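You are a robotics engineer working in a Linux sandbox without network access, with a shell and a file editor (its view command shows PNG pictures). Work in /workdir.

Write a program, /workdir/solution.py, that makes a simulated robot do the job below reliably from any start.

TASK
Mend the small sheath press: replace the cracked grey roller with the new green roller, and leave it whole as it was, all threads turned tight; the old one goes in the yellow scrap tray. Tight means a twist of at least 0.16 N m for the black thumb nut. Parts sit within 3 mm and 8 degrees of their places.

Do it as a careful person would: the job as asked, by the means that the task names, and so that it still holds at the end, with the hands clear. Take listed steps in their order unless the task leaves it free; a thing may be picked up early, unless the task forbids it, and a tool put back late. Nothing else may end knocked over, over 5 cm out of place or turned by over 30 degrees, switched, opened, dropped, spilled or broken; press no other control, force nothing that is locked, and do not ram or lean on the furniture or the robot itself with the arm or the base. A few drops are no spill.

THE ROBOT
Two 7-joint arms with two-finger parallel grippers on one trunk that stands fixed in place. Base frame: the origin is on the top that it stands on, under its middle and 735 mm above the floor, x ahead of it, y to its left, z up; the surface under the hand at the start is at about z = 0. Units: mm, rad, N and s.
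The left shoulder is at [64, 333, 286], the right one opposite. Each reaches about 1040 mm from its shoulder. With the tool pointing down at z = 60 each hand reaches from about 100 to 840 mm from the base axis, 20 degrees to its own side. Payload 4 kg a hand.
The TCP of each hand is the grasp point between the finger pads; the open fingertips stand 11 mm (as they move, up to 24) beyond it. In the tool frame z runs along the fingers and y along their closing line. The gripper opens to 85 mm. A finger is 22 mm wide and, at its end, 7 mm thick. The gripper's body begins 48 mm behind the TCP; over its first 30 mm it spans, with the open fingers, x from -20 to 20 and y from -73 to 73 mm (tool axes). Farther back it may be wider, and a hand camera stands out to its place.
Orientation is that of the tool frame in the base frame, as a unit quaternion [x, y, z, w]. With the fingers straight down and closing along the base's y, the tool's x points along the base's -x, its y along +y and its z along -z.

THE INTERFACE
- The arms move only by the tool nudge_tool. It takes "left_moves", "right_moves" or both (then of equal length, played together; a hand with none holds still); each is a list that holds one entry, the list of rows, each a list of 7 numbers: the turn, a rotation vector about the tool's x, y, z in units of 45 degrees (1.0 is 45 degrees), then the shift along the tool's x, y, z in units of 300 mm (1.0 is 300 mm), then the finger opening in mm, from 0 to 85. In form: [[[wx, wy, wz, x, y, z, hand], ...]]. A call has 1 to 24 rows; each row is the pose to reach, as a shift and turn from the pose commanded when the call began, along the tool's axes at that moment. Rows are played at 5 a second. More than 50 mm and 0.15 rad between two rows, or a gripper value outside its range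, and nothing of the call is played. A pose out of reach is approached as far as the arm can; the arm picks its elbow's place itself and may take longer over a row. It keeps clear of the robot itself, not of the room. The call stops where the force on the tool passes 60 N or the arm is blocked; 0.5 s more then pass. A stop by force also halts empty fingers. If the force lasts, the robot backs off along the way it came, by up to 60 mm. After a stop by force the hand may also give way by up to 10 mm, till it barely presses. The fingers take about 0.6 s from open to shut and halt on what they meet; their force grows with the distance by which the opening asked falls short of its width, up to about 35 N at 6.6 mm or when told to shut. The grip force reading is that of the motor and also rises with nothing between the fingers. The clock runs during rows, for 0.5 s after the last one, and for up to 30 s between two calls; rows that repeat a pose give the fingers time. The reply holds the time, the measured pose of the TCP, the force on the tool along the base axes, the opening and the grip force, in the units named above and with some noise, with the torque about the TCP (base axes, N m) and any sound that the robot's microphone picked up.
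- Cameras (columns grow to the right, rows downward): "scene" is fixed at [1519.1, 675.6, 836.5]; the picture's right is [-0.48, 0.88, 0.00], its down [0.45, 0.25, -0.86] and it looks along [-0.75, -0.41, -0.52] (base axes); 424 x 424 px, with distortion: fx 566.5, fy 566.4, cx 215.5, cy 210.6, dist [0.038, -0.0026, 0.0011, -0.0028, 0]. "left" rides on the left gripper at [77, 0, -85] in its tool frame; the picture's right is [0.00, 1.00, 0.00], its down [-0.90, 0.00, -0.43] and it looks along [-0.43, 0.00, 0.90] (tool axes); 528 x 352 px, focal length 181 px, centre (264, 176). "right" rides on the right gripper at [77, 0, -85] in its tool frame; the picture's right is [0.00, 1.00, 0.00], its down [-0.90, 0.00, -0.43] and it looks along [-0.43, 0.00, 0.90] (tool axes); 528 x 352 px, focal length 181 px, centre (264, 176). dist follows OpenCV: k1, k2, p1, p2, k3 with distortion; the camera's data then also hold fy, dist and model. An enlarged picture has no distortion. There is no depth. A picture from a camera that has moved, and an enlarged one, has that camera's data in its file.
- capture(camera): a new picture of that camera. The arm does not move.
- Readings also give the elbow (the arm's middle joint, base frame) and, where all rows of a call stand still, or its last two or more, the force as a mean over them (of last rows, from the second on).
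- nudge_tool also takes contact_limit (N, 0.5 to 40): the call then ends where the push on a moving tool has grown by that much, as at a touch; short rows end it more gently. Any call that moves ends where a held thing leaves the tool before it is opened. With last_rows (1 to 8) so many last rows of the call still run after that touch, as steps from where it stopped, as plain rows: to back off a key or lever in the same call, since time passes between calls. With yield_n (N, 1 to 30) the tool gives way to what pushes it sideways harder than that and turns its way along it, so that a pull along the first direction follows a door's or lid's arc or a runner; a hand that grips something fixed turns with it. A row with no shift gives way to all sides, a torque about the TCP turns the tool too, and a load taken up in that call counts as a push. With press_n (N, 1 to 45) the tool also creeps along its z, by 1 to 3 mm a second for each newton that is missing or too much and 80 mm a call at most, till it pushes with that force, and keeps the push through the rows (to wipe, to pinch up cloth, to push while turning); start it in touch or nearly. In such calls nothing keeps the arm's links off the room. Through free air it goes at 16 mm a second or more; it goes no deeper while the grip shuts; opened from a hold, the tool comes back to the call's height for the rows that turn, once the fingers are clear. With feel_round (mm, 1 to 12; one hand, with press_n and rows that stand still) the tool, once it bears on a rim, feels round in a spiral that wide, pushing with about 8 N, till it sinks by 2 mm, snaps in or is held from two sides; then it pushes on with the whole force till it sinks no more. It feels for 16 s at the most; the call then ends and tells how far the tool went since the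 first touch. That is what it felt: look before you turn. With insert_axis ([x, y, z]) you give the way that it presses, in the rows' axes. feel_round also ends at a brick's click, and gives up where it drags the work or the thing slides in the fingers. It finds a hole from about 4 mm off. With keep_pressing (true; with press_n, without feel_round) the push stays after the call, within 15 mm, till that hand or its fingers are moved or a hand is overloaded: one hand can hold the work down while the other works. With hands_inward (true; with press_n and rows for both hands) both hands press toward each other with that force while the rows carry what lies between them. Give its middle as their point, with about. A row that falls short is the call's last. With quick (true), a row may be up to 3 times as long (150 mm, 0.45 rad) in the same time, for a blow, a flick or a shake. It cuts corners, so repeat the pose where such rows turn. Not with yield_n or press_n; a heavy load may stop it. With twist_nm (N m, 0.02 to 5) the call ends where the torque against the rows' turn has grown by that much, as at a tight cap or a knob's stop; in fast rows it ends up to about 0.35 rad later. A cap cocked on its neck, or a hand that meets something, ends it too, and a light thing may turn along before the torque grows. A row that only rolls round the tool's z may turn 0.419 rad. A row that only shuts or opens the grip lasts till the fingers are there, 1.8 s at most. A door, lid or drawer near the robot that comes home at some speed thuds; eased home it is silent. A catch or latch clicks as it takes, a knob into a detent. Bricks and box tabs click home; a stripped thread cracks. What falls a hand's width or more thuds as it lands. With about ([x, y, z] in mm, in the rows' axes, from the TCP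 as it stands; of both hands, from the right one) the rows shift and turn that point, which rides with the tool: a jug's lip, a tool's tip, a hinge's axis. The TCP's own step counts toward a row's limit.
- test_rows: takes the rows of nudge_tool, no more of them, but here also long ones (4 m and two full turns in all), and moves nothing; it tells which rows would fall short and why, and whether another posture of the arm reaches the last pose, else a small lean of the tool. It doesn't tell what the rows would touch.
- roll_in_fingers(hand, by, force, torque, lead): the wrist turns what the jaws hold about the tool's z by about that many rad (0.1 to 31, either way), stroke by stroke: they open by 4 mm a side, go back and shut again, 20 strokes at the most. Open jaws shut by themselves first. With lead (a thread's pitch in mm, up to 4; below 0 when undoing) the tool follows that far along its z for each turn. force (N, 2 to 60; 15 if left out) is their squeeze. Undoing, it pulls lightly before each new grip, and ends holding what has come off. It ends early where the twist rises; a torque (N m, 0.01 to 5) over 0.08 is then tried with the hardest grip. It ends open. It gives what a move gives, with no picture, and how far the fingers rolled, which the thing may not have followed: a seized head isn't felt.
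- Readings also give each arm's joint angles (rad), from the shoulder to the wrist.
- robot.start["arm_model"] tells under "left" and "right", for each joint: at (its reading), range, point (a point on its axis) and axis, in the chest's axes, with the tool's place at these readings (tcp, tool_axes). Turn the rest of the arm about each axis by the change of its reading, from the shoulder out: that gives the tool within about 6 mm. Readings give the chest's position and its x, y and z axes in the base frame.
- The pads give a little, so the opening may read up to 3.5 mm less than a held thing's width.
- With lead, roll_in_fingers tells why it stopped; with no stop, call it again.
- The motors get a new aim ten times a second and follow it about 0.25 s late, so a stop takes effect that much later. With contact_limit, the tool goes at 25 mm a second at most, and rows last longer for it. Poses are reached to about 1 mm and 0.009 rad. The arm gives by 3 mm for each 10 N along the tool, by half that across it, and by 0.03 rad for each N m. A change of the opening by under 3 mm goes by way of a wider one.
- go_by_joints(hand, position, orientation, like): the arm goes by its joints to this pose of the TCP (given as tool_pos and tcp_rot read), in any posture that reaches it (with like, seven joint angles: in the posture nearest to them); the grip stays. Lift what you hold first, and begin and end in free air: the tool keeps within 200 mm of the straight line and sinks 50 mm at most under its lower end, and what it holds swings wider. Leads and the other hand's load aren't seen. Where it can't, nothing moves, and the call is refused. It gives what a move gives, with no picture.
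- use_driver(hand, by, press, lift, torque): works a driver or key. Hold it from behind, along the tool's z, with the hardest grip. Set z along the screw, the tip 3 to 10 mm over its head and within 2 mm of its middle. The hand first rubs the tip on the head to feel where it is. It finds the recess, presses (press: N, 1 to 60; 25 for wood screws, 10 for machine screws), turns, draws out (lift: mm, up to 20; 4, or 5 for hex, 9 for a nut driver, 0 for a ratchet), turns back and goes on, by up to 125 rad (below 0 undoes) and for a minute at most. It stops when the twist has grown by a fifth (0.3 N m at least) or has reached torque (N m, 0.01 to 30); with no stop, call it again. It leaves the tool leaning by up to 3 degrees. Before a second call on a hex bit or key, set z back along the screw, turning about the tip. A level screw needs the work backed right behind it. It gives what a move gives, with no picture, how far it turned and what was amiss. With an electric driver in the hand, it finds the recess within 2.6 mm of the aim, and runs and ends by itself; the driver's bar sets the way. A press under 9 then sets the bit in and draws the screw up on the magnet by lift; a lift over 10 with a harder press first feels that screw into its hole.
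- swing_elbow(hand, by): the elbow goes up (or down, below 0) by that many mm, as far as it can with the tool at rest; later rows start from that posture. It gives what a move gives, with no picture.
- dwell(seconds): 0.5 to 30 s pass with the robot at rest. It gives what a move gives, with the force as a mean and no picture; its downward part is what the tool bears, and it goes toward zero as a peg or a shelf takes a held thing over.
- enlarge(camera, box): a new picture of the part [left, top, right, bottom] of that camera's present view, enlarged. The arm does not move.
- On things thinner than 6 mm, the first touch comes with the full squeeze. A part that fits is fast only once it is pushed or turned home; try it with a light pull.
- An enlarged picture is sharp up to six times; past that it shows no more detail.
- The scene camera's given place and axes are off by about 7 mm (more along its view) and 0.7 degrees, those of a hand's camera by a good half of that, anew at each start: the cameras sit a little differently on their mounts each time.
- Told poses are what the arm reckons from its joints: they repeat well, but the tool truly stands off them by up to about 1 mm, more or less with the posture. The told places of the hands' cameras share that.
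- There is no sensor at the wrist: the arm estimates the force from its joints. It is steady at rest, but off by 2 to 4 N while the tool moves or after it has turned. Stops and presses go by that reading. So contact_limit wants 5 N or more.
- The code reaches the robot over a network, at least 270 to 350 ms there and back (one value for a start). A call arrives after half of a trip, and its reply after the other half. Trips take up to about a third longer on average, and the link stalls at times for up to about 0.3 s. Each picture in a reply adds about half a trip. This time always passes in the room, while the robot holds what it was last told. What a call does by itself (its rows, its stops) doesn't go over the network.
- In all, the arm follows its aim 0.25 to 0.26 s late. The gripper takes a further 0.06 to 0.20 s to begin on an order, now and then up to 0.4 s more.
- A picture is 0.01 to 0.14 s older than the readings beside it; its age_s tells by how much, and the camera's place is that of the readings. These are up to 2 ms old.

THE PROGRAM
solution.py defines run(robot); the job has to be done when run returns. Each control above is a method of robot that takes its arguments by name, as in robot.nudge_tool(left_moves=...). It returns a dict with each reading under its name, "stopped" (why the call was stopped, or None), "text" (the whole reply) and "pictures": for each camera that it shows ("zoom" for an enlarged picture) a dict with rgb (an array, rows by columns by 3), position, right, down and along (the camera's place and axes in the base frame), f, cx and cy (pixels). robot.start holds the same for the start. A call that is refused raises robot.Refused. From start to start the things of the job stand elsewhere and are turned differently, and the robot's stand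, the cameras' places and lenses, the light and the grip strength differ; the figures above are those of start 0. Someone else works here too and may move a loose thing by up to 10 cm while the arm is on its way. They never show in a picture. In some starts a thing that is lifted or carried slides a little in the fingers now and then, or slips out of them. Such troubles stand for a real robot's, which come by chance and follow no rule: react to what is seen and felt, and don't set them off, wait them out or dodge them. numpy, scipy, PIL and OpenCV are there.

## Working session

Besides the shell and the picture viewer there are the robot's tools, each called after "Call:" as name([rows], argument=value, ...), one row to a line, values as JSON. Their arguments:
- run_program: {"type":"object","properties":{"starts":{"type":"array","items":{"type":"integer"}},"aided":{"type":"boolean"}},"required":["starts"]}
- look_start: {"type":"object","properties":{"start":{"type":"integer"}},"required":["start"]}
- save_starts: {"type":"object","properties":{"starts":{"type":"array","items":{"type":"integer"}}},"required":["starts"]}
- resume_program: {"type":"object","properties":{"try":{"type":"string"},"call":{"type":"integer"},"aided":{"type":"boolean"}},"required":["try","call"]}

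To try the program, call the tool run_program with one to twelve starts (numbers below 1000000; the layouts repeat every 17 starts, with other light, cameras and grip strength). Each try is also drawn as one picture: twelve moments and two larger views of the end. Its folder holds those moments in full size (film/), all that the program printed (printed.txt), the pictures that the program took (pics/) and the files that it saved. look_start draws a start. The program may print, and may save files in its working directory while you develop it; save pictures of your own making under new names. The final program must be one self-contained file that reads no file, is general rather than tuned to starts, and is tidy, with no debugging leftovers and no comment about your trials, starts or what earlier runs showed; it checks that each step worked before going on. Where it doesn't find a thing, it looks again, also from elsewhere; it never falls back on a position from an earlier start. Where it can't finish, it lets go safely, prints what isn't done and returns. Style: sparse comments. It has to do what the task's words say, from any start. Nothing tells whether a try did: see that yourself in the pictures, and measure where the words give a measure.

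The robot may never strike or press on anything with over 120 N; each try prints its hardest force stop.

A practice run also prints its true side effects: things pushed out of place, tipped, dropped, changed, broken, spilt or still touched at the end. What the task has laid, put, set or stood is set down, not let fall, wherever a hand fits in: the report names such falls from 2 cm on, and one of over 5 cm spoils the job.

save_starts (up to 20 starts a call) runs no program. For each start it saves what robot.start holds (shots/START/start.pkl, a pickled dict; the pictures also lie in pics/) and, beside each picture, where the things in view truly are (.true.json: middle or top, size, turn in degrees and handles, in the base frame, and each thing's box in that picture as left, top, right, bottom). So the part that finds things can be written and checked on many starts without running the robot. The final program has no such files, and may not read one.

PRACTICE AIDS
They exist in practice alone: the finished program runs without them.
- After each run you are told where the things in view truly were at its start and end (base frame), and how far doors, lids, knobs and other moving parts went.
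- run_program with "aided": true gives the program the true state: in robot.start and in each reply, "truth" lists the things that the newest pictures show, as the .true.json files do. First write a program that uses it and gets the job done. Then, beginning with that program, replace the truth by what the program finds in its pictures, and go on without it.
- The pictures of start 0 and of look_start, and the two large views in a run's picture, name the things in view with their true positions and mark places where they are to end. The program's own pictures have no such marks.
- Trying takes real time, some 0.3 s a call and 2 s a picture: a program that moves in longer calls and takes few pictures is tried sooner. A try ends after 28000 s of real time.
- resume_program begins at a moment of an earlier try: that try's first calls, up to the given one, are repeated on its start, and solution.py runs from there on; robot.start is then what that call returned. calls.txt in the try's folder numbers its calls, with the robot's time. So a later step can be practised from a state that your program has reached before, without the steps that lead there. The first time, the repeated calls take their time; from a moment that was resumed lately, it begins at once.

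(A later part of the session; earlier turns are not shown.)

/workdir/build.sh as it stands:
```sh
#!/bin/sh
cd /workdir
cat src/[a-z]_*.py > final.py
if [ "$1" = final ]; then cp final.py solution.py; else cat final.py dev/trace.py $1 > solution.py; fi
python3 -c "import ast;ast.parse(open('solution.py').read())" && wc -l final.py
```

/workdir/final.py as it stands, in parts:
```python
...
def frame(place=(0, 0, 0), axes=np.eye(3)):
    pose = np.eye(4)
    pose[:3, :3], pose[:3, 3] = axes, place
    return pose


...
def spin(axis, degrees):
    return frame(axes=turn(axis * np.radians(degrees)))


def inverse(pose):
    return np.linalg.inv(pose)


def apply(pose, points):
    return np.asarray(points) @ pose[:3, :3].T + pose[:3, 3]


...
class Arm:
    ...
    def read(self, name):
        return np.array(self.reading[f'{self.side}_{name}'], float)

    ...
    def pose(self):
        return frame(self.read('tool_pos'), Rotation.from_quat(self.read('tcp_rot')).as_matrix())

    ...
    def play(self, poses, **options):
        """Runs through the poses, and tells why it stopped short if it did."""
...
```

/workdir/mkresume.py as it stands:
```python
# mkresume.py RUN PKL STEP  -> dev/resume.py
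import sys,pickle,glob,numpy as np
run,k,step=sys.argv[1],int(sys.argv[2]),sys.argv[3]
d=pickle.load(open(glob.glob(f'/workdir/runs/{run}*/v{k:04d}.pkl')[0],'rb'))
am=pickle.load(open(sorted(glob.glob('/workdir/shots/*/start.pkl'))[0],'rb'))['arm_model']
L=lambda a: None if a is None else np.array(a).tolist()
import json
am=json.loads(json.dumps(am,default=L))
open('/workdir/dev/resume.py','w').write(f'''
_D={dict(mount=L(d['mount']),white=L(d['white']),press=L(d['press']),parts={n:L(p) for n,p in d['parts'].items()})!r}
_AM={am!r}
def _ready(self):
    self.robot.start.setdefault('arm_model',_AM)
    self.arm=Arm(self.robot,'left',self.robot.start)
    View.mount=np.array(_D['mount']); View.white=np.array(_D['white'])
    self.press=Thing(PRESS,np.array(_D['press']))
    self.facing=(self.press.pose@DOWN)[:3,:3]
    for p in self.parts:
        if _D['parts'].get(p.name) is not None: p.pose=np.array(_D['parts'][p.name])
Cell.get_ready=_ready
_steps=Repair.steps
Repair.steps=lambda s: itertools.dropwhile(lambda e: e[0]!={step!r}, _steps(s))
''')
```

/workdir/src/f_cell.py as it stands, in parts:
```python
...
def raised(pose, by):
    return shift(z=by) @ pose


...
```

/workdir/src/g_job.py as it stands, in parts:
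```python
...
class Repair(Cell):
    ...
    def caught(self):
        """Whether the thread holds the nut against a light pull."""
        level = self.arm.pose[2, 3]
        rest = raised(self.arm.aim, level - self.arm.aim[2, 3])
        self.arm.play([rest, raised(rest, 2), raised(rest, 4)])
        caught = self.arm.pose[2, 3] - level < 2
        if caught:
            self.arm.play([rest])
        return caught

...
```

```bash
cd /workdir && grep -n '##' runs/015_start7/log.txt; W=170 ./lg 015_start7 900 1130
```

```text
15:   45.2 ## finding the green roller
19:   50.9 ## finding the scrap tray
23:   58.9 ## undoing the near nut
50:  298.8 ## undoing the far nut
75:  540.2 ## taking off the top bar
95:  566.9 ## taking off the near block
115:  592.8 ## taking off the far block
135:  620.2 ## scrapping the grey roller
159:  660.3 ## fitting the green roller
178:  694.4 ## fitting the near block
209:  753.2 ## fitting the far block
233:  793.4 ## fitting the top bar
251:  820.1 ## fitting the near nut
275:  865.0 ##   the near nut does not go in
310:  923.8 ##   the near nut does not go in
346:  982.2 ##   the near nut does not go in
383: 1042.1 ##   the near nut does not go in
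420: 1103.7 ##   the near nut does not go in
421: 1103.7 ## not done: fitting the near nut
 900.8 285 nudge 4 {'cl': 8} [465.2 178.4 208.4 0. 0.1 0.9] F [-2.8, 1.7, 5.8] w 29.1 
 902.3 286 nudge 3 [465.1 178.2 212.9 0. 0.1 0.8] F [-1.6, 0.7, 0.1] w 29.1 
 903.7 287 nudge 3 {'cl': 8} [465.3 178.2 208.5 0. 0.1 0.9] F [-2.3, 0.2, 5.6] w 29.1 
 906.6 288 nudge 10 {'cl': 14} [465.3 178.2 208.5 0. 0.1 0.8] F [-1.3, 0.1, 4.5] w 29.1 
 909.5 289 nudge 10 {'cl': 14} [465.3 178.2 208.5 0. 0.2 0.9] F [-2.7, -1.2, 4.6] w 29.1 
 912.4 290 nudge 10 {'cl': 14} [465.4 178.3 208.5 0. 0.2 0.9] F [-2.4, -0.2, 5.6] w 29.1 
 915.2 291 nudge 10 {'cl': 14} [465.3 178.3 208.5 0. 0.2 0.8] F [-3.1, 1.4, 5.9] w 29.1 
 918.1 292 nudge 10 {'cl': 14} [465.4 178.3 208.5 -0.1 0.2 0.8] F [-4.1, -0.6, 5.1] w 29.1 
 921.0 293 nudge 10 {'cl': 14} [465.4 178.3 208.5 -0.1 0.3 0.8] F [-6.1, -0.9, 5.4] w 29.1 
 923.8 294 nudge 10 {'cl': 14} [465.5 178.3 208.5 -0.1 0.3 0.8] F [-5.9, 1.4, 3.0] w 29.1 
 923.8 ## the near nut does not go in
 925.4 295 nudge 4 {'cl': 12} [466. 178.5 207.6 -0.1 0.5 0.7] F [-0.5, 1.5, 2.5] w 29.1 CONTACT
 926.9 296 nudge 3 {'cl': 20} [468.9 178.5 222.7 0. 0. 1.] F [-2.0, -4.5, -1.8] w 29.1 
 926.9 spot [-275. 155. 8.] 0.0
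 930.9 297 nudge 15 [304.7 333.4 98.8 0. 0.1 1.] F [-2.5, -0.7, -0.3] w 29.1 
 930.9 spot [-275. 155. 8.] 0.0
 932.7 299 nudge 2 [304.4 334. 58.3 0. 0.1 1.] F [-2.1, -2.4, -1.5] w 29.1 
 932.7 hold 300 near nut 0.88 [-1.1 -0. -17.8 0. -0.2 -0.6] true [304.0, 334.0, 40.0] 44.0 tilt 0 err [-0.5 0.2 0.8]
 934.4 301 nudge 1 [305.8 333.4 46.4 0. 0.3 0.6] F [-0.4, -0.6, -1.3] w 29.1 
 936.1 302 nudge 4 {'cl': 8} [305.9 333.5 38.3 0. 0.3 0.7] F [0.8, -1.3, 3.2] w 29.1 
 937.3 303 nudge 1 [305.8 333.2 36.8 0. 0.3 0.7] F [1.3, -1.8, 0.6] w 42.1 
 939.2 304 nudge 5 {'cl': 15} [305.8 332.8 62.1 0. 0.3 0.7] F [-0.5, 0.0, -1.5] w 42.1 
 940.3 305 nudge 1 [305.5 333.1 96.8 0. 0.2 0.7] F [-0.9, -0.8, -1.1] w 42.1 
 940.3 track 306 near nut 0.88 [305.2 333.8 20.7 0. 0.1 0.1] true [306.0, 334.0, 20.0] 44.0 tilt 0 err [-0.8 -0.2 0.7]
 940.3 plan [0. 0. 0.] [0. 0. 18.5 0. 0. -0.] 46 0.0
 942.5 307 nudge 1 [305.9 333.9 99.9 0. 0.1 0.2] F [-2.1, -2.9, -1.5] w 46.0 
 942.5 track 308 near nut 0.88 [305.5 333.8 20.9 0. 0. 0.1] true [306.0, 334.0, 20.0] 44.0 tilt 0 err [-0.5 -0.2 0.9]
 944.3 309 nudge 1 [304.6 334.1 74.9 0. 0.1 -0.] F [-2.2, 0.0, 0.1] w 46.0 
 946.9 310 nudge 9 {'cl': 10} [304.7 333.9 40.7 0. 0. -0.1] F [1.7, 1.1, -0.1] w 46.0 
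 948.4 311 nudge 1 [305.9 333.7 40.5 0. 0. -0.1] F [0.6, 1.7, -0.3] w 29.1 
 950.8 312 nudge 8 {'cl': 12} [305.6 333.6 75.6 0. 0. -0.1] F [0.2, -2.2, -1.5] w 29.1 
 950.8 hold 313 near nut 0.88 [-1. -0. -20.2 0. 0.3 0.1] true [305.0, 334.0, 55.0] 44.0 tilt 0 err [-0.4 -0.2 0.2]
 955.0 314 nudge 12 [465.4 178.7 228.2 -0.1 -0. -0.1] F [1.6, -1.1, -0.1] w 29.1 
 955.0 hold 315 near nut 0.89 [-0.9 0. -20. -0. 0.2 0.1] true [465.0, 178.0, 208.0] 44.0 tilt 0 err [-0.4 0.5 0.9]
 955.0 seat 316 [0.3 0. -0.] tool [465.2 178.5 202.1 -0.1 -0.2 -0.1]
 957.6 317 nudge 3 [465.5 178.5 218. 0. 0. -0.] F [-1.1, -0.4, 0.2] w 29.1 
 959.3 318 nudge 4 {'cl': 8} [465.7 178.6 210.2 0. 0. -0.1] F [-0.1, 0.5, 3.9] w 29.1 
 960.7 319 nudge 3 [465.7 178.6 215.5 0. 0. -0.1] F [0.5, 0.2, -2.6] w 29.1 
 962.2 320 nudge 3 {'cl': 8} [465.8 178.6 210.3 0. 0. -0.] F [0.7, -0.1, 4.4] w 29.1 
 965.1 321 nudge 10 {'cl': 14} [465.9 178.6 210.3 0. 0. -0.] F [-0.3, 0.1, 2.5] w 29.1 
 967.9 322 nudge 10 {'cl': 14} [465.9 178.6 210.3 -0.1 0. -0.] F [-1.1, -1.3, 3.2] w 29.1 
 970.8 323 nudge 10 {'cl': 14} [465.9 178.6 210.3 -0.1 0.1 -0.] F [-2.9, 0.9, 4.8] w 29.1 
 973.7 324 nudge 10 {'cl': 14} [465.9 178.5 210.3 -0.1 0.1 0.1] F [-1.3, -1.2, 4.3] w 29.1 
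 976.5 325 nudge 10 {'cl': 14} [465.9 178.6 210.3 -0.1 0.1 0.1] F [-1.9, -0.1, 2.7] w 29.1 
 979.4 326 nudge 10 {'cl': 14} [466. 178.6 210.3 -0.1 0.2 -0.] F [-4.9, 2.0, 4.8] w 29.1 
 982.2 327 nudge 10 {'cl': 14} [466. 178.6 210.3 -0.1 0.2 -0.1] F [-6.0, 0.3, 5.3] w 29.1 
 982.2 ## the near nut does not go in
 983.8 328 nudge 4 {'cl': 12} [468.1 178.4 212.2 0. -0.2 -0.1] F [-0.4, -1.5, 2.2] w 29.1 CONTACT
 985.3 329 nudge 3 {'cl': 20} [468.6 179.1 221.6 0. 0. -0.1] F [-1.3, -1.1, 0.5] w 29.1 
 985.3 spot [-275. 155. 8.] 0.0
 989.2 330 nudge 15 [304.1 333.4 97.2 0. 0. -0.1] F [-0.1, 0.2, 0.7] w 29.1 
 989.2 spot [-275. 155. 8.] 0.0
 991.1 332 nudge 2 [304.7 333.4 57.9 0. 0. -0.1] F [1.7, 0.1, -0.4] w 29.1 
 991.1 hold 333 near nut 0.9 [-0.9 -0. -19.7 0. 1. 0.2] true [305.0, 333.0, 38.0] 44.0 tilt 1 err [-0.4 0.3 0.5]
 992.7 334 nudge 1 [304.8 334. 45.1 0. -1. -0.1] F [1.7, 0.3, 1.0] w 29.1 
 994.5 335 nudge 4 {'cl': 8} [304.8 334.1 40.1 0. -1. -0.1] F [-1.0, 0.1, -1.1] w 29.1 CONTACT
 995.7 336 nudge 1 [304.8 334.1 40. 0. -1. -0.1] F [-1.0, 0.4, -1.3] w 41.1 
 997.6 337 nudge 5 {'cl': 15} [304.7 334.1 65.3 0. -1.1 -0.1] F [0.0, 0.7, 1.7] w 41.1 
 998.6 338 nudge 1 [303.2 333.8 100.5 -0.1 -1.1 -0.1] F [0.6, 1.3, -0.2] w 41.1 
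 998.6 track 339 near nut 0.88 [304.5 334.2 20.6 0. 0. 0.1] true [305.0, 334.0, 20.0] 44.0 tilt 0 err [-0.5 0.2 0.6]
 998.6 plan [0. 0. 0.] [0. 0. 18.5 0. 0. -0.] 46 0.0
 1000.8 340 nudge 1 [304.5 334.5 98.9 0. 0.2 0.1] F [0.3, 0.3, 0.5] w 46.0 
 1000.8 track 341 near nut 0.88 [304.5 334. 20.7 0. 0. 0.2] true [305.0, 334.0, 20.0] 44.0 tilt 0 err [-0.5 -0. 0.7]
 1002.6 342 nudge 1 [304.1 333.7 73.8 0. 0.3 0.1] F [0.6, 0.5, 2.5] w 46.0 
 1005.2 343 nudge 9 {'cl': 10} [303.4 333.8 39.4 0. 0.2 0.1] F [0.8, 0.1, 0.9] w 46.0 
 1006.7 344 nudge 1 [304.7 333.8 38.9 0. 0.2 0.1] F [-1.3, 2.0, 0.8] w 29.1 
 1009.2 345 nudge 8 {'cl': 12} [304.1 333.8 73.7 0. 0.2 0.1] F [-0.7, -2.6, -2.7] w 29.1 
 1009.2 hold 346 near nut 0.87 [-0.3 0. -17.9 0. -0.3 -0.8] true [304.0, 334.0, 56.0] 44.0 tilt 3 err [-0.1 -0.4 -0.2]
 1013.1 347 nudge 12 [464.3 178. 225.2 0.1 0.5 1.1] F [-0.1, -3.1, 0.2] w 29.1 
 1013.1 hold 348 near nut 0.86 [-0.1 0. -17.5 -0. 0.3 -1.3] true [464.0, 178.0, 207.0] 44.0 tilt 2 err [0.1 0.7 0.6]
 1013.1 seat 349 [0.2 0.3 -0.] tool [464.3 178.3 199.6 -0.1 -0.3 1.3]
 1015.9 350 nudge 3 [464.4 178.2 214.9 0.1 -0.1 1.3] F [0.1, -3.5, -0.9] w 29.1 
 1017.9 351 nudge 4 {'cl': 8} [465. 178.2 207.4 0.1 -0.1 1.5] F [1.4, 4.0, 0.2] w 29.1 CONTACT
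 1019.0 352 nudge 1 {'cl': 8} [465. 178.2 207.4 0.1 -0.1 1.4] F [-1.0, 0.4, 5.8] w 29.1 
 1020.6 353 nudge 3 [465.1 178.4 212.1 0.2 -0.1 1.3] F [1.6, -3.7, -0.2] w 29.1 
 1022.1 354 nudge 3 {'cl': 8} [465.1 178.3 207.6 0.1 -0.1 1.3] F [-0.3, 1.0, 5.9] w 29.1 
 1024.9 355 nudge 10 {'cl': 14} [465.1 178.3 207.6 0.1 -0.1 1.3] F [-0.9, 0.5, 4.2] w 29.1 
 1027.8 356 nudge 10 {'cl': 14} [465.1 178.3 207.6 0.1 -0.1 1.3] F [-0.5, -0.1, 4.5] w 29.1 
 1030.7 357 nudge 10 {'cl': 14} [465.1 178.3 207.6 0.1 -0.1 1.3] F [-4.0, -0.8, 6.3] w 29.1 
 1033.5 358 nudge 10 {'cl': 14} [465.2 178.3 207.6 0.1 -0.1 1.3] F [-4.4, 1.3, 5.8] w 29.1 
 1036.4 359 nudge 10 {'cl': 14} [465.2 178.3 207.6 0.1 -0.1 1.3] F [-4.7, 1.4, 4.6] w 29.1 
 1039.3 360 nudge 10 {'cl': 14} [465.2 178.3 207.6 0.1 -0.1 1.3] F [-6.9, 1.9, 4.6] w 29.1 
 1042.1 361 nudge 10 {'cl': 14} [465.2 178.3 207.6 0.1 -0. 1.3] F [-5.9, -1.4, 5.9] w 28.9 
 1042.1 ## the near nut does not go in
 1043.8 362 nudge 4 {'cl': 12} [467.5 178.1 221.3 0.1 -0.1 1.3] F [-0.3, 0.8, -2.4] w 28.9 
 1043.8 spot [-275. 155. 8.] 0.0
 1047.5 363 nudge 14 [304. 332.4 97.3 -0. -0.2 1.3] F [0.4, 2.6, -2.2] w 28.9 
 1047.5 spot [-275. 155. 8.] 0.0
 1049.4 365 nudge 2 [303.8 332.9 57.3 -0. -0.2 1.3] F [-0.4, 3.1, -0.6] w 28.9 
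 1049.4 hold 366 near nut 0.88 [-0.5 -0. -17.7 -0. 0.2 -1.1] true [304.0, 334.0, 39.0] 44.0 tilt 0 err [-0.2 -0.6 0.5]
 1051.1 367 nudge 1 [304.4 333. 45.6 -0. -0.2 1.3] F [0.5, 3.5, -1.9] w 28.9 
 1052.9 368 nudge 4 {'cl': 8} [304.5 333. 38. -0. -0.2 1.3] F [-1.3, -2.0, 2.4] w 28.9 CONTACT
 1054.2 369 nudge 1 [304.5 333. 37.9 -0. -0.2 1.3] F [-1.5, -1.9, 1.9] w 42.1 
 1056.1 370 nudge 5 {'cl': 15} [304.6 332.4 62.4 -0. -0.2 1.3] F [0.7, 0.5, -2.7] w 42.1 
 1057.1 371 nudge 1 [304.9 332.4 98.4 -0. -0.3 1.3] F [-0.6, -1.6, -0.9] w 42.1 
 1057.1 track 372 near nut 0.88 [304.3 333.5 20.6 -0. 0.1 -0.] true [305.0, 334.0, 20.0] 44.0 tilt 0 err [-0.7 -0.5 0.6]
 1057.1 plan [0. 0. 0.] [0. 0. 18.5 0. 0. -0.] 46 0.0
 1059.3 373 nudge 1 [304.6 332.6 98.9 -0. -0.1 0.2] F [-1.4, -1.7, -1.6] w 46.0 
 1059.3 track 374 near nut 0.87 [304.3 333.6 20.8 -0. 0. 0.] true [305.0, 334.0, 20.0] 44.0 tilt 0 err [-0.7 -0.4 0.8]
 1061.1 375 nudge 1 [303.7 333.3 74.2 0. 0. 0.1] F [-1.5, -0.5, 1.3] w 46.0 
 1063.8 376 nudge 9 {'cl': 10} [303.7 333.1 39.3 -0. -0.1 0.2] F [2.8, 1.4, 0.6] w 46.0 
 1065.8 377 nudge 1 [304.1 333.3 39.4 -0. -0.1 0.2] F [1.9, 2.0, 0.2] w 29.1 
 1068.2 378 nudge 8 {'cl': 12} [304.2 333.2 74.3 -0. -0.2 0.2] F [-1.7, -1.4, -2.3] w 29.1 
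 1068.2 hold 379 near nut 0.84 [-0.4 -0. -18.5 0. 0.2 0.5] true [305.0, 333.0, 55.0] 44.0 tilt 3 err [-0.9 0.2 0.7]
 1073.0 380 nudge 12 [464.4 179.8 225.2 0. -0.1 -0.3] F [-1.8, 0.5, -3.2] w 29.1 
 1073.0 hold 381 near nut 0.89 [-0.3 -0. -18.4 0. 0.2 1.1] true [464.0, 180.0, 207.0] 44.0 tilt 2 err [0.1 -0.6 0.4]
 1073.0 seat 382 [0.3 -0.1 -0.1] tool [464.6 178.8 200.4 -0.1 -0.2 -1.1]
 1076.5 383 nudge 3 [465.2 179. 216. 0. -0.1 -1.1] F [-2.3, 1.8, -3.5] w 29.1 
 1078.5 384 nudge 4 {'cl': 8} [465.4 178.8 208.4 0. 0. -1.1] F [0.5, -3.5, 1.4] w 29.1 CONTACT
 1079.6 385 nudge 1 {'cl': 8} [465.4 178.8 208.4 0. 0. -1.1] F [-1.7, 1.1, 6.5] w 29.1 
 1081.1 386 nudge 3 [465. 178.9 213. 0. -0.1 -1.1] F [1.2, 2.5, 0.5] w 29.1 
 1082.5 387 nudge 3 {'cl': 8} [465.1 178.9 208.4 0. 0. -1.1] F [-1.7, 0.8, 0.0] w 29.1 CONTACT
 1083.6 388 nudge 1 {'cl': 8} [465.1 178.9 208.4 0. 0. -1.1] F [-2.0, 0.7, 5.7] w 29.1 
 1086.5 389 nudge 10 {'cl': 14} [465.1 178.9 208.4 0.1 -0.1 -1.1] F [-1.2, 0.4, 4.5] w 29.1 
 1089.4 390 nudge 10 {'cl': 14} [465.1 178.8 208.4 0. 0. -1.] F [-1.9, 2.5, 4.1] w 29.1 
 1092.2 391 nudge 10 {'cl': 14} [465.1 178.8 208.4 0. 0. -1.] F [-4.2, 0.3, 4.5] w 29.1 
 1095.1 392 nudge 10 {'cl': 14} [465.1 178.8 208.4 0. 0. -1.] F [-3.4, 0.5, 4.1] w 28.9 
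 1097.9 393 nudge 10 {'cl': 14} [465.2 178.8 208.4 -0.1 -0. -1.] F [-5.6, 1.5, 4.6] w 28.9 
 1100.8 394 nudge 10 {'cl': 14} [465.2 178.8 208.4 -0.1 0.1 -0.9] F [-6.0, 1.0, 4.0] w 28.9 
 1103.7 395 nudge 10 {'cl': 14} [465.2 178.8 208.4 -0.1 0.1 -1.] F [-7.3, 2.6, 7.5] w 28.9 
 1103.7 ## the near nut does not go in
 1103.7 ## not done: fitting the near nut
```

```bash
cd /workdir && W=190 ./lg 015_start7 660 866; sed -n 205,225p runs/015_start7/calls.txt | cut -c1-120
```

```text
 660.3 151 nudge 3 [264.2 167.2 198.8 89.8 -0.2 0.] F [0.1, 1.4, -1.4] w 52.0 
 660.3 track 152 scrap tray 0.79 [263.8 169.7 11.8 -0.1 0.2 0.1] true [265.0, 168.0, 27.0] 180.0 tilt 0 err [-1.2 1.6 -0.2]
 660.3 ## fitting the green roller
 660.3 plan [0. 0. -6.] [0. 0. 14. 0. 0. -0.] 56 0.0
 666.2 153 nudge 16 [792.5 278.8 104.1 42. 0. -5.9] F [0.1, 0.6, 0.1] w 55.9 
 666.2 track 154 green roller 0.88 [796.3 274.9 31. 42. 0.8 -0.1] true [797.0, 275.0, 32.0] 42.0 tilt 0 err [-0.7 -0.1 -1.]
 668.3 155 nudge 1 [793. 278.4 80.2 42. 0. -5.9] F [-1.2, 0.8, -1.9] w 55.9 
 670.9 156 nudge 9 {'cl': 10} [795.5 276.3 44.3 42. 0. -5.9] F [0.4, -2.4, -0.1] w 55.9 
 672.9 157 nudge 1 [795.7 275.9 45.1 42. -0. -6.] F [1.2, -2.2, 0.6] w 39.5 
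 675.4 158 nudge 8 {'cl': 12} [795. 276.2 80.5 42. 0. -5.9] F [-2.5, 3.4, -4.1] w 39.5 
 675.4 hold 160 green roller 0.9 [-0.5 0.1 -13.3 0. 0.1 0.] true [796.0, 275.0, 67.0] 42.0 tilt 0 err [-0.4 -0.3 -0.3]
 680.8 161 nudge 15 [579.6 178. 168.1 0. -0.2 -0.1] F [-0.3, 3.5, -3.3] w 39.5 
 680.8 hold 163 green roller 0.84 [-0.2 -0.1 -12.9 0. -0.1 0.] true [580.0, 178.0, 155.0] 0.0 tilt 6 err [-0.4 0.1 0.4]
 680.8 seat 164 [0.4 0.2 -0.] tool [579.7 178.7 120.5 -0.1 0.1 -0.]
 684.2 165 nudge 3 [579.4 179. 158. 0. -0.1 -0.1] F [-1.7, 1.3, -4.4] w 39.5 
 688.3 166 nudge 14 {'cl': 8} [579.7 179. 121.2 -0. -0.1 -0.] F [-0.9, 2.2, 1.5] w 39.5 CONTACT
 689.4 167 nudge 1 {'cl': 8} [579.9 178.8 121.2 0.1 -0.1 -0.1] F [-0.9, -1.1, 5.2] w 39.5 
 691.5 168 nudge 1 [579.6 178.8 121.4 0.1 -0.3 -0.1] F [-0.8, -0.6, -0.2] w 52.0 
 693.4 169 nudge 5 {'cl': 15} [579.9 178.9 143.4 0. 0. -0.1] F [1.4, -2.2, -0.6] w 52.0 
 694.4 170 nudge 1 [579.7 179. 179.3 0. -0.1 -0.1] F [0.8, -1.5, -0.9] w 52.0 
 694.4 track 171 green roller 0.86 [579.3 179.3 109. 0. -0.7 -0.1] true [580.0, 179.0, 108.0] 0.0 tilt 5 err [-0.7 0.3 1.]
 694.4 ## fitting the near block
 694.4 plan [0. 0. 0.] [0. 0. 38.2 0. 0. -0.] 48 0.0
 697.9 172 nudge 7 [389.8 328.7 109.7 0.5 -0.1 -0.2] F [-1.1, -1.7, -0.6] w 48.1 
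 697.9 track 173 near block 0.92 [390.1 328.3 11.3 0.6 -0.5 -0.1] true [391.0, 329.0, 33.0] -180.0 tilt 0 err [-1. -0.6 -0.5]
 699.8 174 nudge 1 [389.6 328. 84. 0.5 0. -0.1] F [0.5, 0.0, -0.4] w 48.1 
 702.4 175 nudge 9 {'cl': 10} [389.8 328.5 48.9 0.5 0. -0.1] F [-0.7, -1.6, 2.2] w 48.1 
 704.4 176 nudge 1 [390. 328.5 49.2 0.5 -0.1 -0.1] F [0.0, -1.2, 0.7] w 32.0 
 706.9 177 nudge 8 {'cl': 12} [390.3 328.4 84.3 0.5 -0.1 -0.1] F [0.2, 1.2, -4.0] w 32.0 
 706.9 hold 178 near block 0.93 [-0.2 0.1 -38.1 -0. -0.2 0.2] true [392.0, 329.0, 68.0] -180.0 tilt 0 err [-1.9 -0.5 -0.8]
 711.7 179 nudge 16 [500.9 178.4 183.2 0. 0. -0.] F [1.6, -0.6, -1.6] w 32.0 
 711.7 hold 180 near block 0.93 [-0.6 0. -38.8 0.2 -0.4 0.] true [502.0, 178.0, 167.0] 180.0 tilt 0 err [-1.8 0.7 -1.2]
 711.7 seat 181 [-0.3 0.1 0.] tool [501.6 178.5 155.4 -0.3 0.4 -0.]
 714.3 182 nudge 2 [501.6 178.5 174. 0. 0. -0.] F [-1.1, 0.9, -2.4] w 32.0 
 716.4 183 nudge 7 {'cl': 8} [501.9 178.2 162.2 -0.3 0.3 -0.] F [2.1, -0.5, 2.3] w 32.0 CONTACT
 718.0 184 nudge 3 {'cl': 8} [501.8 178.2 162.2 -0.3 0.3 -0.] F [-1.2, -0.2, -0.3] w 32.0 CONTACT
 720.9 185 nudge 10 {'cl': 14} [502. 178.4 162.2 -0.3 0.3 -0.1] F [-1.2, 1.2, 2.9] w 32.0 
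 723.8 186 nudge 10 {'cl': 14} [502.1 178.9 162.2 -0.5 0.5 -0.1] F [-1.3, 0.2, 5.3] w 32.0 
 726.6 187 nudge 10 {'cl': 14} [501.7 179.1 159.6 -0.3 0.7 -0.] F [-2.1, -3.0, 1.9] w 32.0 
 728.3 188 nudge 3 {'cl': 8} [501.2 179.3 157.8 -0.5 0.5 -0.] F [-1.4, 0.5, -1.6] w 32.0 CONTACT
 729.8 189 nudge 2 {'cl': 8} [501.2 179.2 157.8 -0.5 0.5 -0.] F [-0.3, -1.0, -0.8] w 32.0 CONTACT
 732.6 190 nudge 10 {'cl': 14} [501.4 179.3 158. -0.3 0.5 -0.1] F [1.0, -2.1, 4.1] w 32.0 
 735.5 191 nudge 10 {'cl': 14} [501.4 179.3 158. -0.3 0.6 -0.] F [-5.0, 1.8, 5.7] w 32.0 
 738.3 192 nudge 10 {'cl': 14} [501.4 179.3 158. -0.3 0.6 -0.] F [-5.3, -0.3, 5.6] w 32.0 
 741.2 193 nudge 10 {'cl': 14} [501.5 179.3 158. -0.3 0.6 -0.1] F [-6.6, 1.8, 7.3] w 32.0 
 744.1 194 nudge 10 {'cl': 14} [501.6 179.2 158. -0.3 0.8 -0.] F [-6.9, 0.0, 7.1] w 32.0 
 746.9 195 nudge 10 {'cl': 14} [501.9 179.2 154.9 -0.3 0.9 0.1] F [-2.3, -0.1, -1.1] w 32.0 
 748.2 196 nudge 2 {'cl': 8} [501.5 179.3 154.8 -0.3 0.3 -0.1] F [-2.8, 0.2, 4.6] w 32.0 
 750.3 197 nudge 1 [501.5 179.3 154.7 -0.3 0.3 -0.] F [-1.2, 0.4, 1.3] w 44.5 
 752.2 198 nudge 5 {'cl': 15} [501.7 179.3 178.2 -0.3 0.3 -0.] F [-1.8, -1.8, -2.7] w 44.5 
 753.2 199 nudge 1 [502. 179.7 214.1 -0.3 0.2 -0.1] F [-0.9, -1.0, -1.6] w 44.5 
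 753.2 track 200 near block 0.94 [501.3 179.3 116.5 -0.3 1.1 -0.6] true [503.0, 179.0, 139.0] -180.0 tilt 1 err [-1.3 0.5 -1.3]
 753.2 ## fitting the far block
 753.2 plan [0. 0. 0.] [0. 0. 38.2 0. 0. -0.] 48 0.0
 756.5 201 nudge 8 [429.3 328.9 109.8 0.3 0.2 -0.1] F [1.6, -1.2, -0.5] w 48.4 
 756.5 track 202 far block 0.93 [429.9 328.1 11.2 0.6 -0.3 -0.1] true [431.0, 328.0, 33.0] -180.0 tilt 0 err [-1.2 0.1 -0.6]
 758.4 203 nudge 1 [429.2 327.8 84.2 0.3 0.3 -0.1] F [-0.6, -1.2, -0.9] w 48.4 
 761.0 204 nudge 9 {'cl': 10} [429.5 328.5 49.4 0.3 0.2 -0.1] F [-0.5, 0.2, -0.5] w 48.4 
 762.8 205 nudge 1 [429.6 328.4 49.6 0.3 0.2 -0.2] F [-0.5, 1.1, -0.6] w 32.0 
 765.3 206 nudge 8 {'cl': 12} [429.7 328.4 84.7 0.3 0.2 -0.1] F [-2.6, -0.2, -0.3] w 32.0 
 765.3 hold 207 far block 0.93 [-0.2 0.1 -38.4 0. 0.8 0.2] true [431.0, 329.0, 68.0] -180.0 tilt 0 err [-1.3 -0.8 -0.4]
 769.6 208 nudge 13 [656.1 178.3 182.6 0. -0.6 -0.3] F [0.2, -0.6, 1.1] w 32.0 
 769.6 hold 209 far block 0.91 [0.1 0.1 -38.5 -0.1 -0.6 0.3] true [658.0, 178.0, 167.0] 180.0 tilt 1 err [-1.1 0.3 -0.6]
 769.6 seat 210 [0.4 0.3 0.1] tool [657.8 178.6 155.2 0. 0.6 -0.3]
 772.2 211 nudge 2 [658. 179.1 174.4 -0.1 0.3 -0.5] F [0.7, 1.4, 1.6] w 32.0 
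 774.6 212 nudge 7 {'cl': 8} [658.1 178.9 162.9 -0. 0.3 -0.3] F [-1.2, -2.1, -0.4] w 32.0 CONTACT
 776.3 213 nudge 4 {'cl': 8} [658.1 178.9 162.9 -0. 0.3 -0.3] F [-0.4, -1.1, 0.1] w 32.0 CONTACT
 779.1 214 nudge 10 {'cl': 14} [658.2 178.8 162.8 -0. 0.2 -0.3] F [-1.0, -0.4, 3.2] w 32.0 
 782.0 215 nudge 10 {'cl': 14} [658.5 179. 162.8 -0. 0.3 -0.3] F [-1.4, 1.4, 3.4] w 32.0 
 784.9 216 nudge 10 {'cl': 14} [659.9 179.2 162.7 -0. 0.3 -0.2] F [-0.9, 0.7, 4.3] w 32.0 
 787.8 217 nudge 10 {'cl': 14} [657.8 179.3 159.9 -0. 0.8 -0.3] F [-2.0, 0.8, -0.9] w 32.0 
 789.2 218 nudge 3 {'cl': 8} [657.7 179.1 155.5 -0. 0.7 -0.5] F [-2.5, -0.7, 2.9] w 32.0 
 790.5 219 nudge 1 [658.1 179.9 153.1 -0. 0.7 -0.5] F [-0.3, 0.5, 0.6] w 44.5 
 792.3 220 nudge 5 {'cl': 15} [658.3 179.5 178.3 -0. 0.7 -0.3] F [-0.3, 1.6, -2.7] w 44.5 
 793.4 221 nudge 1 [658.1 179.8 212.4 -0. 0.7 -0.3] F [-1.2, -0.3, -0.7] w 44.5 
 793.4 track 222 far block 0.9 [657.2 179. 116.3 0. -0.6 -0.2] true [659.0, 179.0, 139.0] -180.0 tilt 1 err [-2. 0.1 -1.5]
 793.4 ## fitting the top bar
 793.4 plan [0. 0. 0.] [22. 0. 20.8 0. 0. -0.] 42 0.0
 796.3 223 nudge 6 [611.7 334.1 96.9 -0.1 0.1 0.1] F [-1.3, -1.1, -0.3] w 42.4 
 796.3 track 224 top bar 0.92 [589. 333.6 16.2 -0.1 0.3 0.2] true [590.0, 334.0, 17.0] 180.0 tilt 0 err [-1. -0.4 -0.8]
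 798.0 225 nudge 1 [611.6 333.9 72.2 -0.1 0.1 0.1] F [-1.3, 0.1, -0.7] w 42.4 
 800.6 226 nudge 9 {'cl': 10} [611.2 333.8 37.1 -0.1 0.1 0.1] F [2.2, -0.7, -0.5] w 42.4 
 802.6 227 nudge 1 [611.3 333.7 37.3 -0.1 -0.1 0.1] F [2.3, -0.3, -0.2] w 26.0 
 805.0 228 nudge 8 {'cl': 12} [611.3 334.3 72.2 0. 0. 0.1] F [-1.1, -0.4, -3.5] w 26.0 
 805.0 hold 230 top bar 0.88 [-22.4 0.1 -21. 0.1 0.6 0.] true [589.0, 334.0, 52.0] 180.0 tilt 0 err [-0.1 -0. -0.9]
 809.2 231 nudge 10 [601.5 178.5 225.9 0. -0.3 -0.1] F [-0.4, 0.8, -2.0] w 26.0 
 809.2 hold 233 top bar 0.93 [-22.3 0.2 -19.5 -0. 0.7 0.] true [580.0, 178.0, 206.0] -180.0 tilt 0 err [-0.6 0.4 -0.2]
 809.2 seat 234 [0.1 0.2 0.] tool [601.2 178.3 187.9 -0. -0.7 -0.]
 812.4 235 nudge 3 [601.9 178.4 213.7 0. -0.5 -0.] F [-1.3, 0.3, -2.3] w 26.0 
 815.3 236 nudge 10 {'cl': 8} [601.6 177.8 188.5 0. -0.2 -0.1] F [0.3, -0.3, 3.4] w 26.0 
 817.0 237 nudge 1 [601.5 178. 188.7 0. -0.3 -0.1] F [0.8, 0.9, 0.0] w 38.5 
 819.0 238 nudge 6 {'cl': 15} [600.6 178.7 210.9 -0. -0.6 0.2] F [0.3, 0.6, -1.5] w 38.5 
 820.1 239 nudge 1 [600.9 178.6 246.2 -0. -0.7 0.2] F [-0.2, 1.0, -0.1] w 38.5 
 820.1 track 240 top bar 0.95 [579.5 178. 168.8 -0.1 0.2 -0.1] true [580.0, 178.0, 169.0] 180.0 tilt 1 err [-0.5 0. -0.2]
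 820.1 ## fitting the near nut
 820.1 plan [0. 0. 0.] [0. 0. 18.5 0. 0. -0.] 46 0.0
 823.6 241 nudge 10 [303.5 333. 98.9 -0.1 0. 0.1] F [1.1, 0.6, -0.1] w 46.3 
 823.6 track 242 near nut 0.88 [304. 333.1 20.8 -0. -0.1 0.2] true [304.0, 333.0, 20.0] 42.0 tilt 0 err [-0. 0.1 0.8]
 825.4 243 nudge 1 [303.6 333.6 74. 0. 0. 0.1] F [0.5, -0.2, -0.7] w 46.3 
 828.0 244 nudge 9 {'cl': 10} [303.8 333.3 39.3 -0.1 0. 0.1] F [0.3, -0.4, -1.7] w 46.3 
 829.5 245 nudge 1 [303.6 333.2 39.1 -0.1 0. 0.1] F [-0.7, -0.4, -0.6] w 29.1 
 831.9 246 nudge 8 {'cl': 12} [303.8 333.4 74.1 -0.1 -0.1 0.1] F [-0.8, 2.2, -1.0] w 29.1 
 831.9 hold 247 near nut 0.86 [-0. 0. -18.5 -0. 0.3 0.] true [304.0, 333.0, 55.0] 42.0 tilt 0 err [-0.3 0.2 0.4]
 836.0 248 nudge 12 [464.4 178.4 226.4 -0.1 -0.1 0.] F [-0.1, -0.4, -0.5] w 29.1 
 836.0 hold 249 near nut 0.89 [0. 0. -18.4 -0. 0.2 0.1] true [465.0, 178.0, 208.0] 42.0 tilt 0 err [-0.4 0.2 0.1]
 836.0 seat 250 [0.1 -0. -0.1] tool [464.1 178.5 200.5 -0.1 -0.2 -0.1]
 838.7 251 nudge 3 [464.2 178.5 215.8 -0.1 -0.2 -0.1] F [-0.4, 0.4, -0.2] w 29.1 
 840.4 252 nudge 4 {'cl': 8} [464.8 178.6 208.6 -0.1 -0.2 0.] F [-2.5, 0.8, 6.7] w 29.1 
 841.9 253 nudge 3 [464.8 178.7 213.2 -0.1 -0.2 -0.1] F [0.6, 0.8, -2.2] w 29.1 
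 843.7 254 nudge 3 {'cl': 8} [465.1 178.7 208.7 -0.1 -0.2 -0.1] F [-0.7, -0.8, 2.0] w 29.1 CONTACT
 845.0 255 nudge 2 {'cl': 8} [465.2 178.7 208.7 -0.1 -0.3 -0.1] F [-0.3, -0.4, 5.3] w 29.1 
 847.8 256 nudge 10 {'cl': 14} [465.2 178.4 208.7 -0.1 -0.2 -0.1] F [-1.3, 0.7, 3.5] w 29.1 
 850.7 257 nudge 10 {'cl': 14} [465.2 178.8 208.7 -0.1 -0.2 -0.1] F [-1.3, 0.1, 3.9] w 29.1 
 853.5 258 nudge 10 {'cl': 14} [465.3 178.7 208.7 -0.1 -0.1 0.] F [-2.5, -0.8, 5.4] w 29.1 
 856.4 259 nudge 10 {'cl': 14} [465.3 178.7 208.7 -0.1 -0.1 0.] F [-2.6, 0.5, 5.4] w 29.1 
 859.2 260 nudge 10 {'cl': 14} [465.3 178.7 208.7 -0.1 -0.1 0.] F [-4.3, 1.8, 2.5] w 29.1 
 862.1 261 nudge 10 {'cl': 14} [465.3 178.7 208.7 -0.2 -0. -0.1] F [-4.1, -2.2, 4.3] w 29.1 
 865.0 262 nudge 10 {'cl': 14} [465.4 178.6 208.7 -0.2 0.1 -0.] F [-6.7, 0.8, 5.6] w 29.1 
 865.0 ## the near nut does not go in
205 762.8 s nudge_tool
206 765.3 s nudge_tool
207 765.6 s enlarge
208 769.6 s nudge_tool
209 770.0 s enlarge
210 770.6 s enlarge
211 772.2 s nudge_tool
212 774.6 s nudge_tool
213 776.3 s nudge_tool
214 779.1 s nudge_tool
215 782.0 s nudge_tool
216 784.9 s nudge_tool
217 787.8 s nudge_tool
218 789.2 s nudge_tool
219 790.5 s nudge_tool
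220 792.3 s nudge_tool
221 793.4 s nudge_tool
222 793.8 s enlarge
223 796.3 s nudge_tool
224 796.6 s enlarge
225 798.0 s nudge_tool
```

```bash
cd /workdir && cp -r src src_015 && python3 - <<'E'
import re
p='src/g_job.py'; s=open(p).read()
s=s.replace('''        level = self.arm.pose[2, 3]
        rest = raised(self.arm.aim, level - self.arm.aim[2, 3])
        self.arm.play([rest, raised(rest, 2), raised(rest, 4)])
''','''        axis = frame(apply(self.arm.aim, self.hold[:3, 3]))
        pressed = raised(self.arm.aim, self.arm.pose[2, 3] - 2.5 - self.arm.aim[2, 3])
        self.arm.play([axis @ spin(Z, -turned) @ inverse(axis) @ pressed for turned in np.arange(0, 113, 7.5)])
        level = self.arm.pose[2, 3]
        rest = raised(self.arm.aim, level - self.arm.aim[2, 3])
        self.arm.play([rest, raised(rest, 2), raised(rest, 4)])
''')
open(p,'w').write(s)
E
python3 mkresume.py 015_start7 240 'fitting the near nut' && ./build.sh dev/resume.py
```

```text
1252 final.py
```

Call:
resume_program(try="015_start7", call=239, aided=true)

```text
start 7: the program ran to its end; ended at 1159 s after 90 calls; force stops 0; side effects: none; picture: runs/016_start7/film.png
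truly, at the start (base frame, mm): green roller middle [797.0, 275.0, 32.0], turned 42.0 degrees; brass bearing block middle [658.0, 179.0, 138.0], turned 180.0 degrees; red rubber spring middle [657.0, 180.0, 153.0], turned 180.0 degrees; brass bearing block middle [502.0, 179.0, 138.0], turned -180.0 degrees; red rubber spring middle [502.0, 180.0, 153.0], turned 180.0 degrees; top bar middle [579.0, 179.0, 168.0], turned 180.0 degrees; black thumb nut middle [695.0, 179.0, 182.0], turned -180.0 degrees; black thumb nut middle [465.0, 179.0, 182.0], turned -180.0 degrees; cracked grey roller middle [580.0, 178.0, 108.0], turned 180.0 degrees; mangle scrap top [265.0, 169.0, 16.0], turned -180.0 degrees; yellow scrap tray middle [265.0, 168.0, 27.0], turned -180.0 degrees
truly, at the end (base frame, mm): green roller middle [581.0, 178.0, 108.0], turned 0.0 degrees; brass bearing block middle [661.0, 179.0, 140.0], turned 180.0 degrees; red rubber spring middle [665.0, 179.0, 155.0], turned 152.0 degrees; brass bearing block middle [503.0, 180.0, 138.0], turned 180.0 degrees; red rubber spring middle [503.0, 181.0, 153.0], turned -162.0 degrees; top bar middle [581.0, 179.0, 170.0], turned 180.0 degrees; black thumb nut middle [695.0, 178.0, 189.0], turned 27.0 degrees; black thumb nut middle [465.0, 179.0, 182.0], turned 43.0 degrees; cracked grey roller middle [265.0, 166.0, 36.0], turned -90.0 degrees; mangle scrap top [265.0, 168.0, 16.0], turned 180.0 degrees; small sheath press crank middle [567.0, 177.0, 69.0], turned to 480.2 degrees (shut 0.0, open 360.0); small sheath press middle [580.0, 191.0, 98.0], turned 180.0 degrees; repair work board middle [565.0, 211.0, 17.0], turned 180.0 degrees; yellow scrap tray middle [265.0, 168.0, 27.0], turned 180.0 degrees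; sheath press leaflet middle [611.0, -114.0, 133.0], turned 177.0 degrees
truly, parts that move: small sheath press crank turns from 0 (shut) to 360 (open) degrees: 20.3 at the start, 20.3 to 480.2 on the way, 480.2 at the end
1065   the near nut has not run down
1088   the near nut has not run down
1111   the near nut has not run down
1134   the near nut has not run down
1158   the near nut has not run down
1158 not done: tightening the near nut
```

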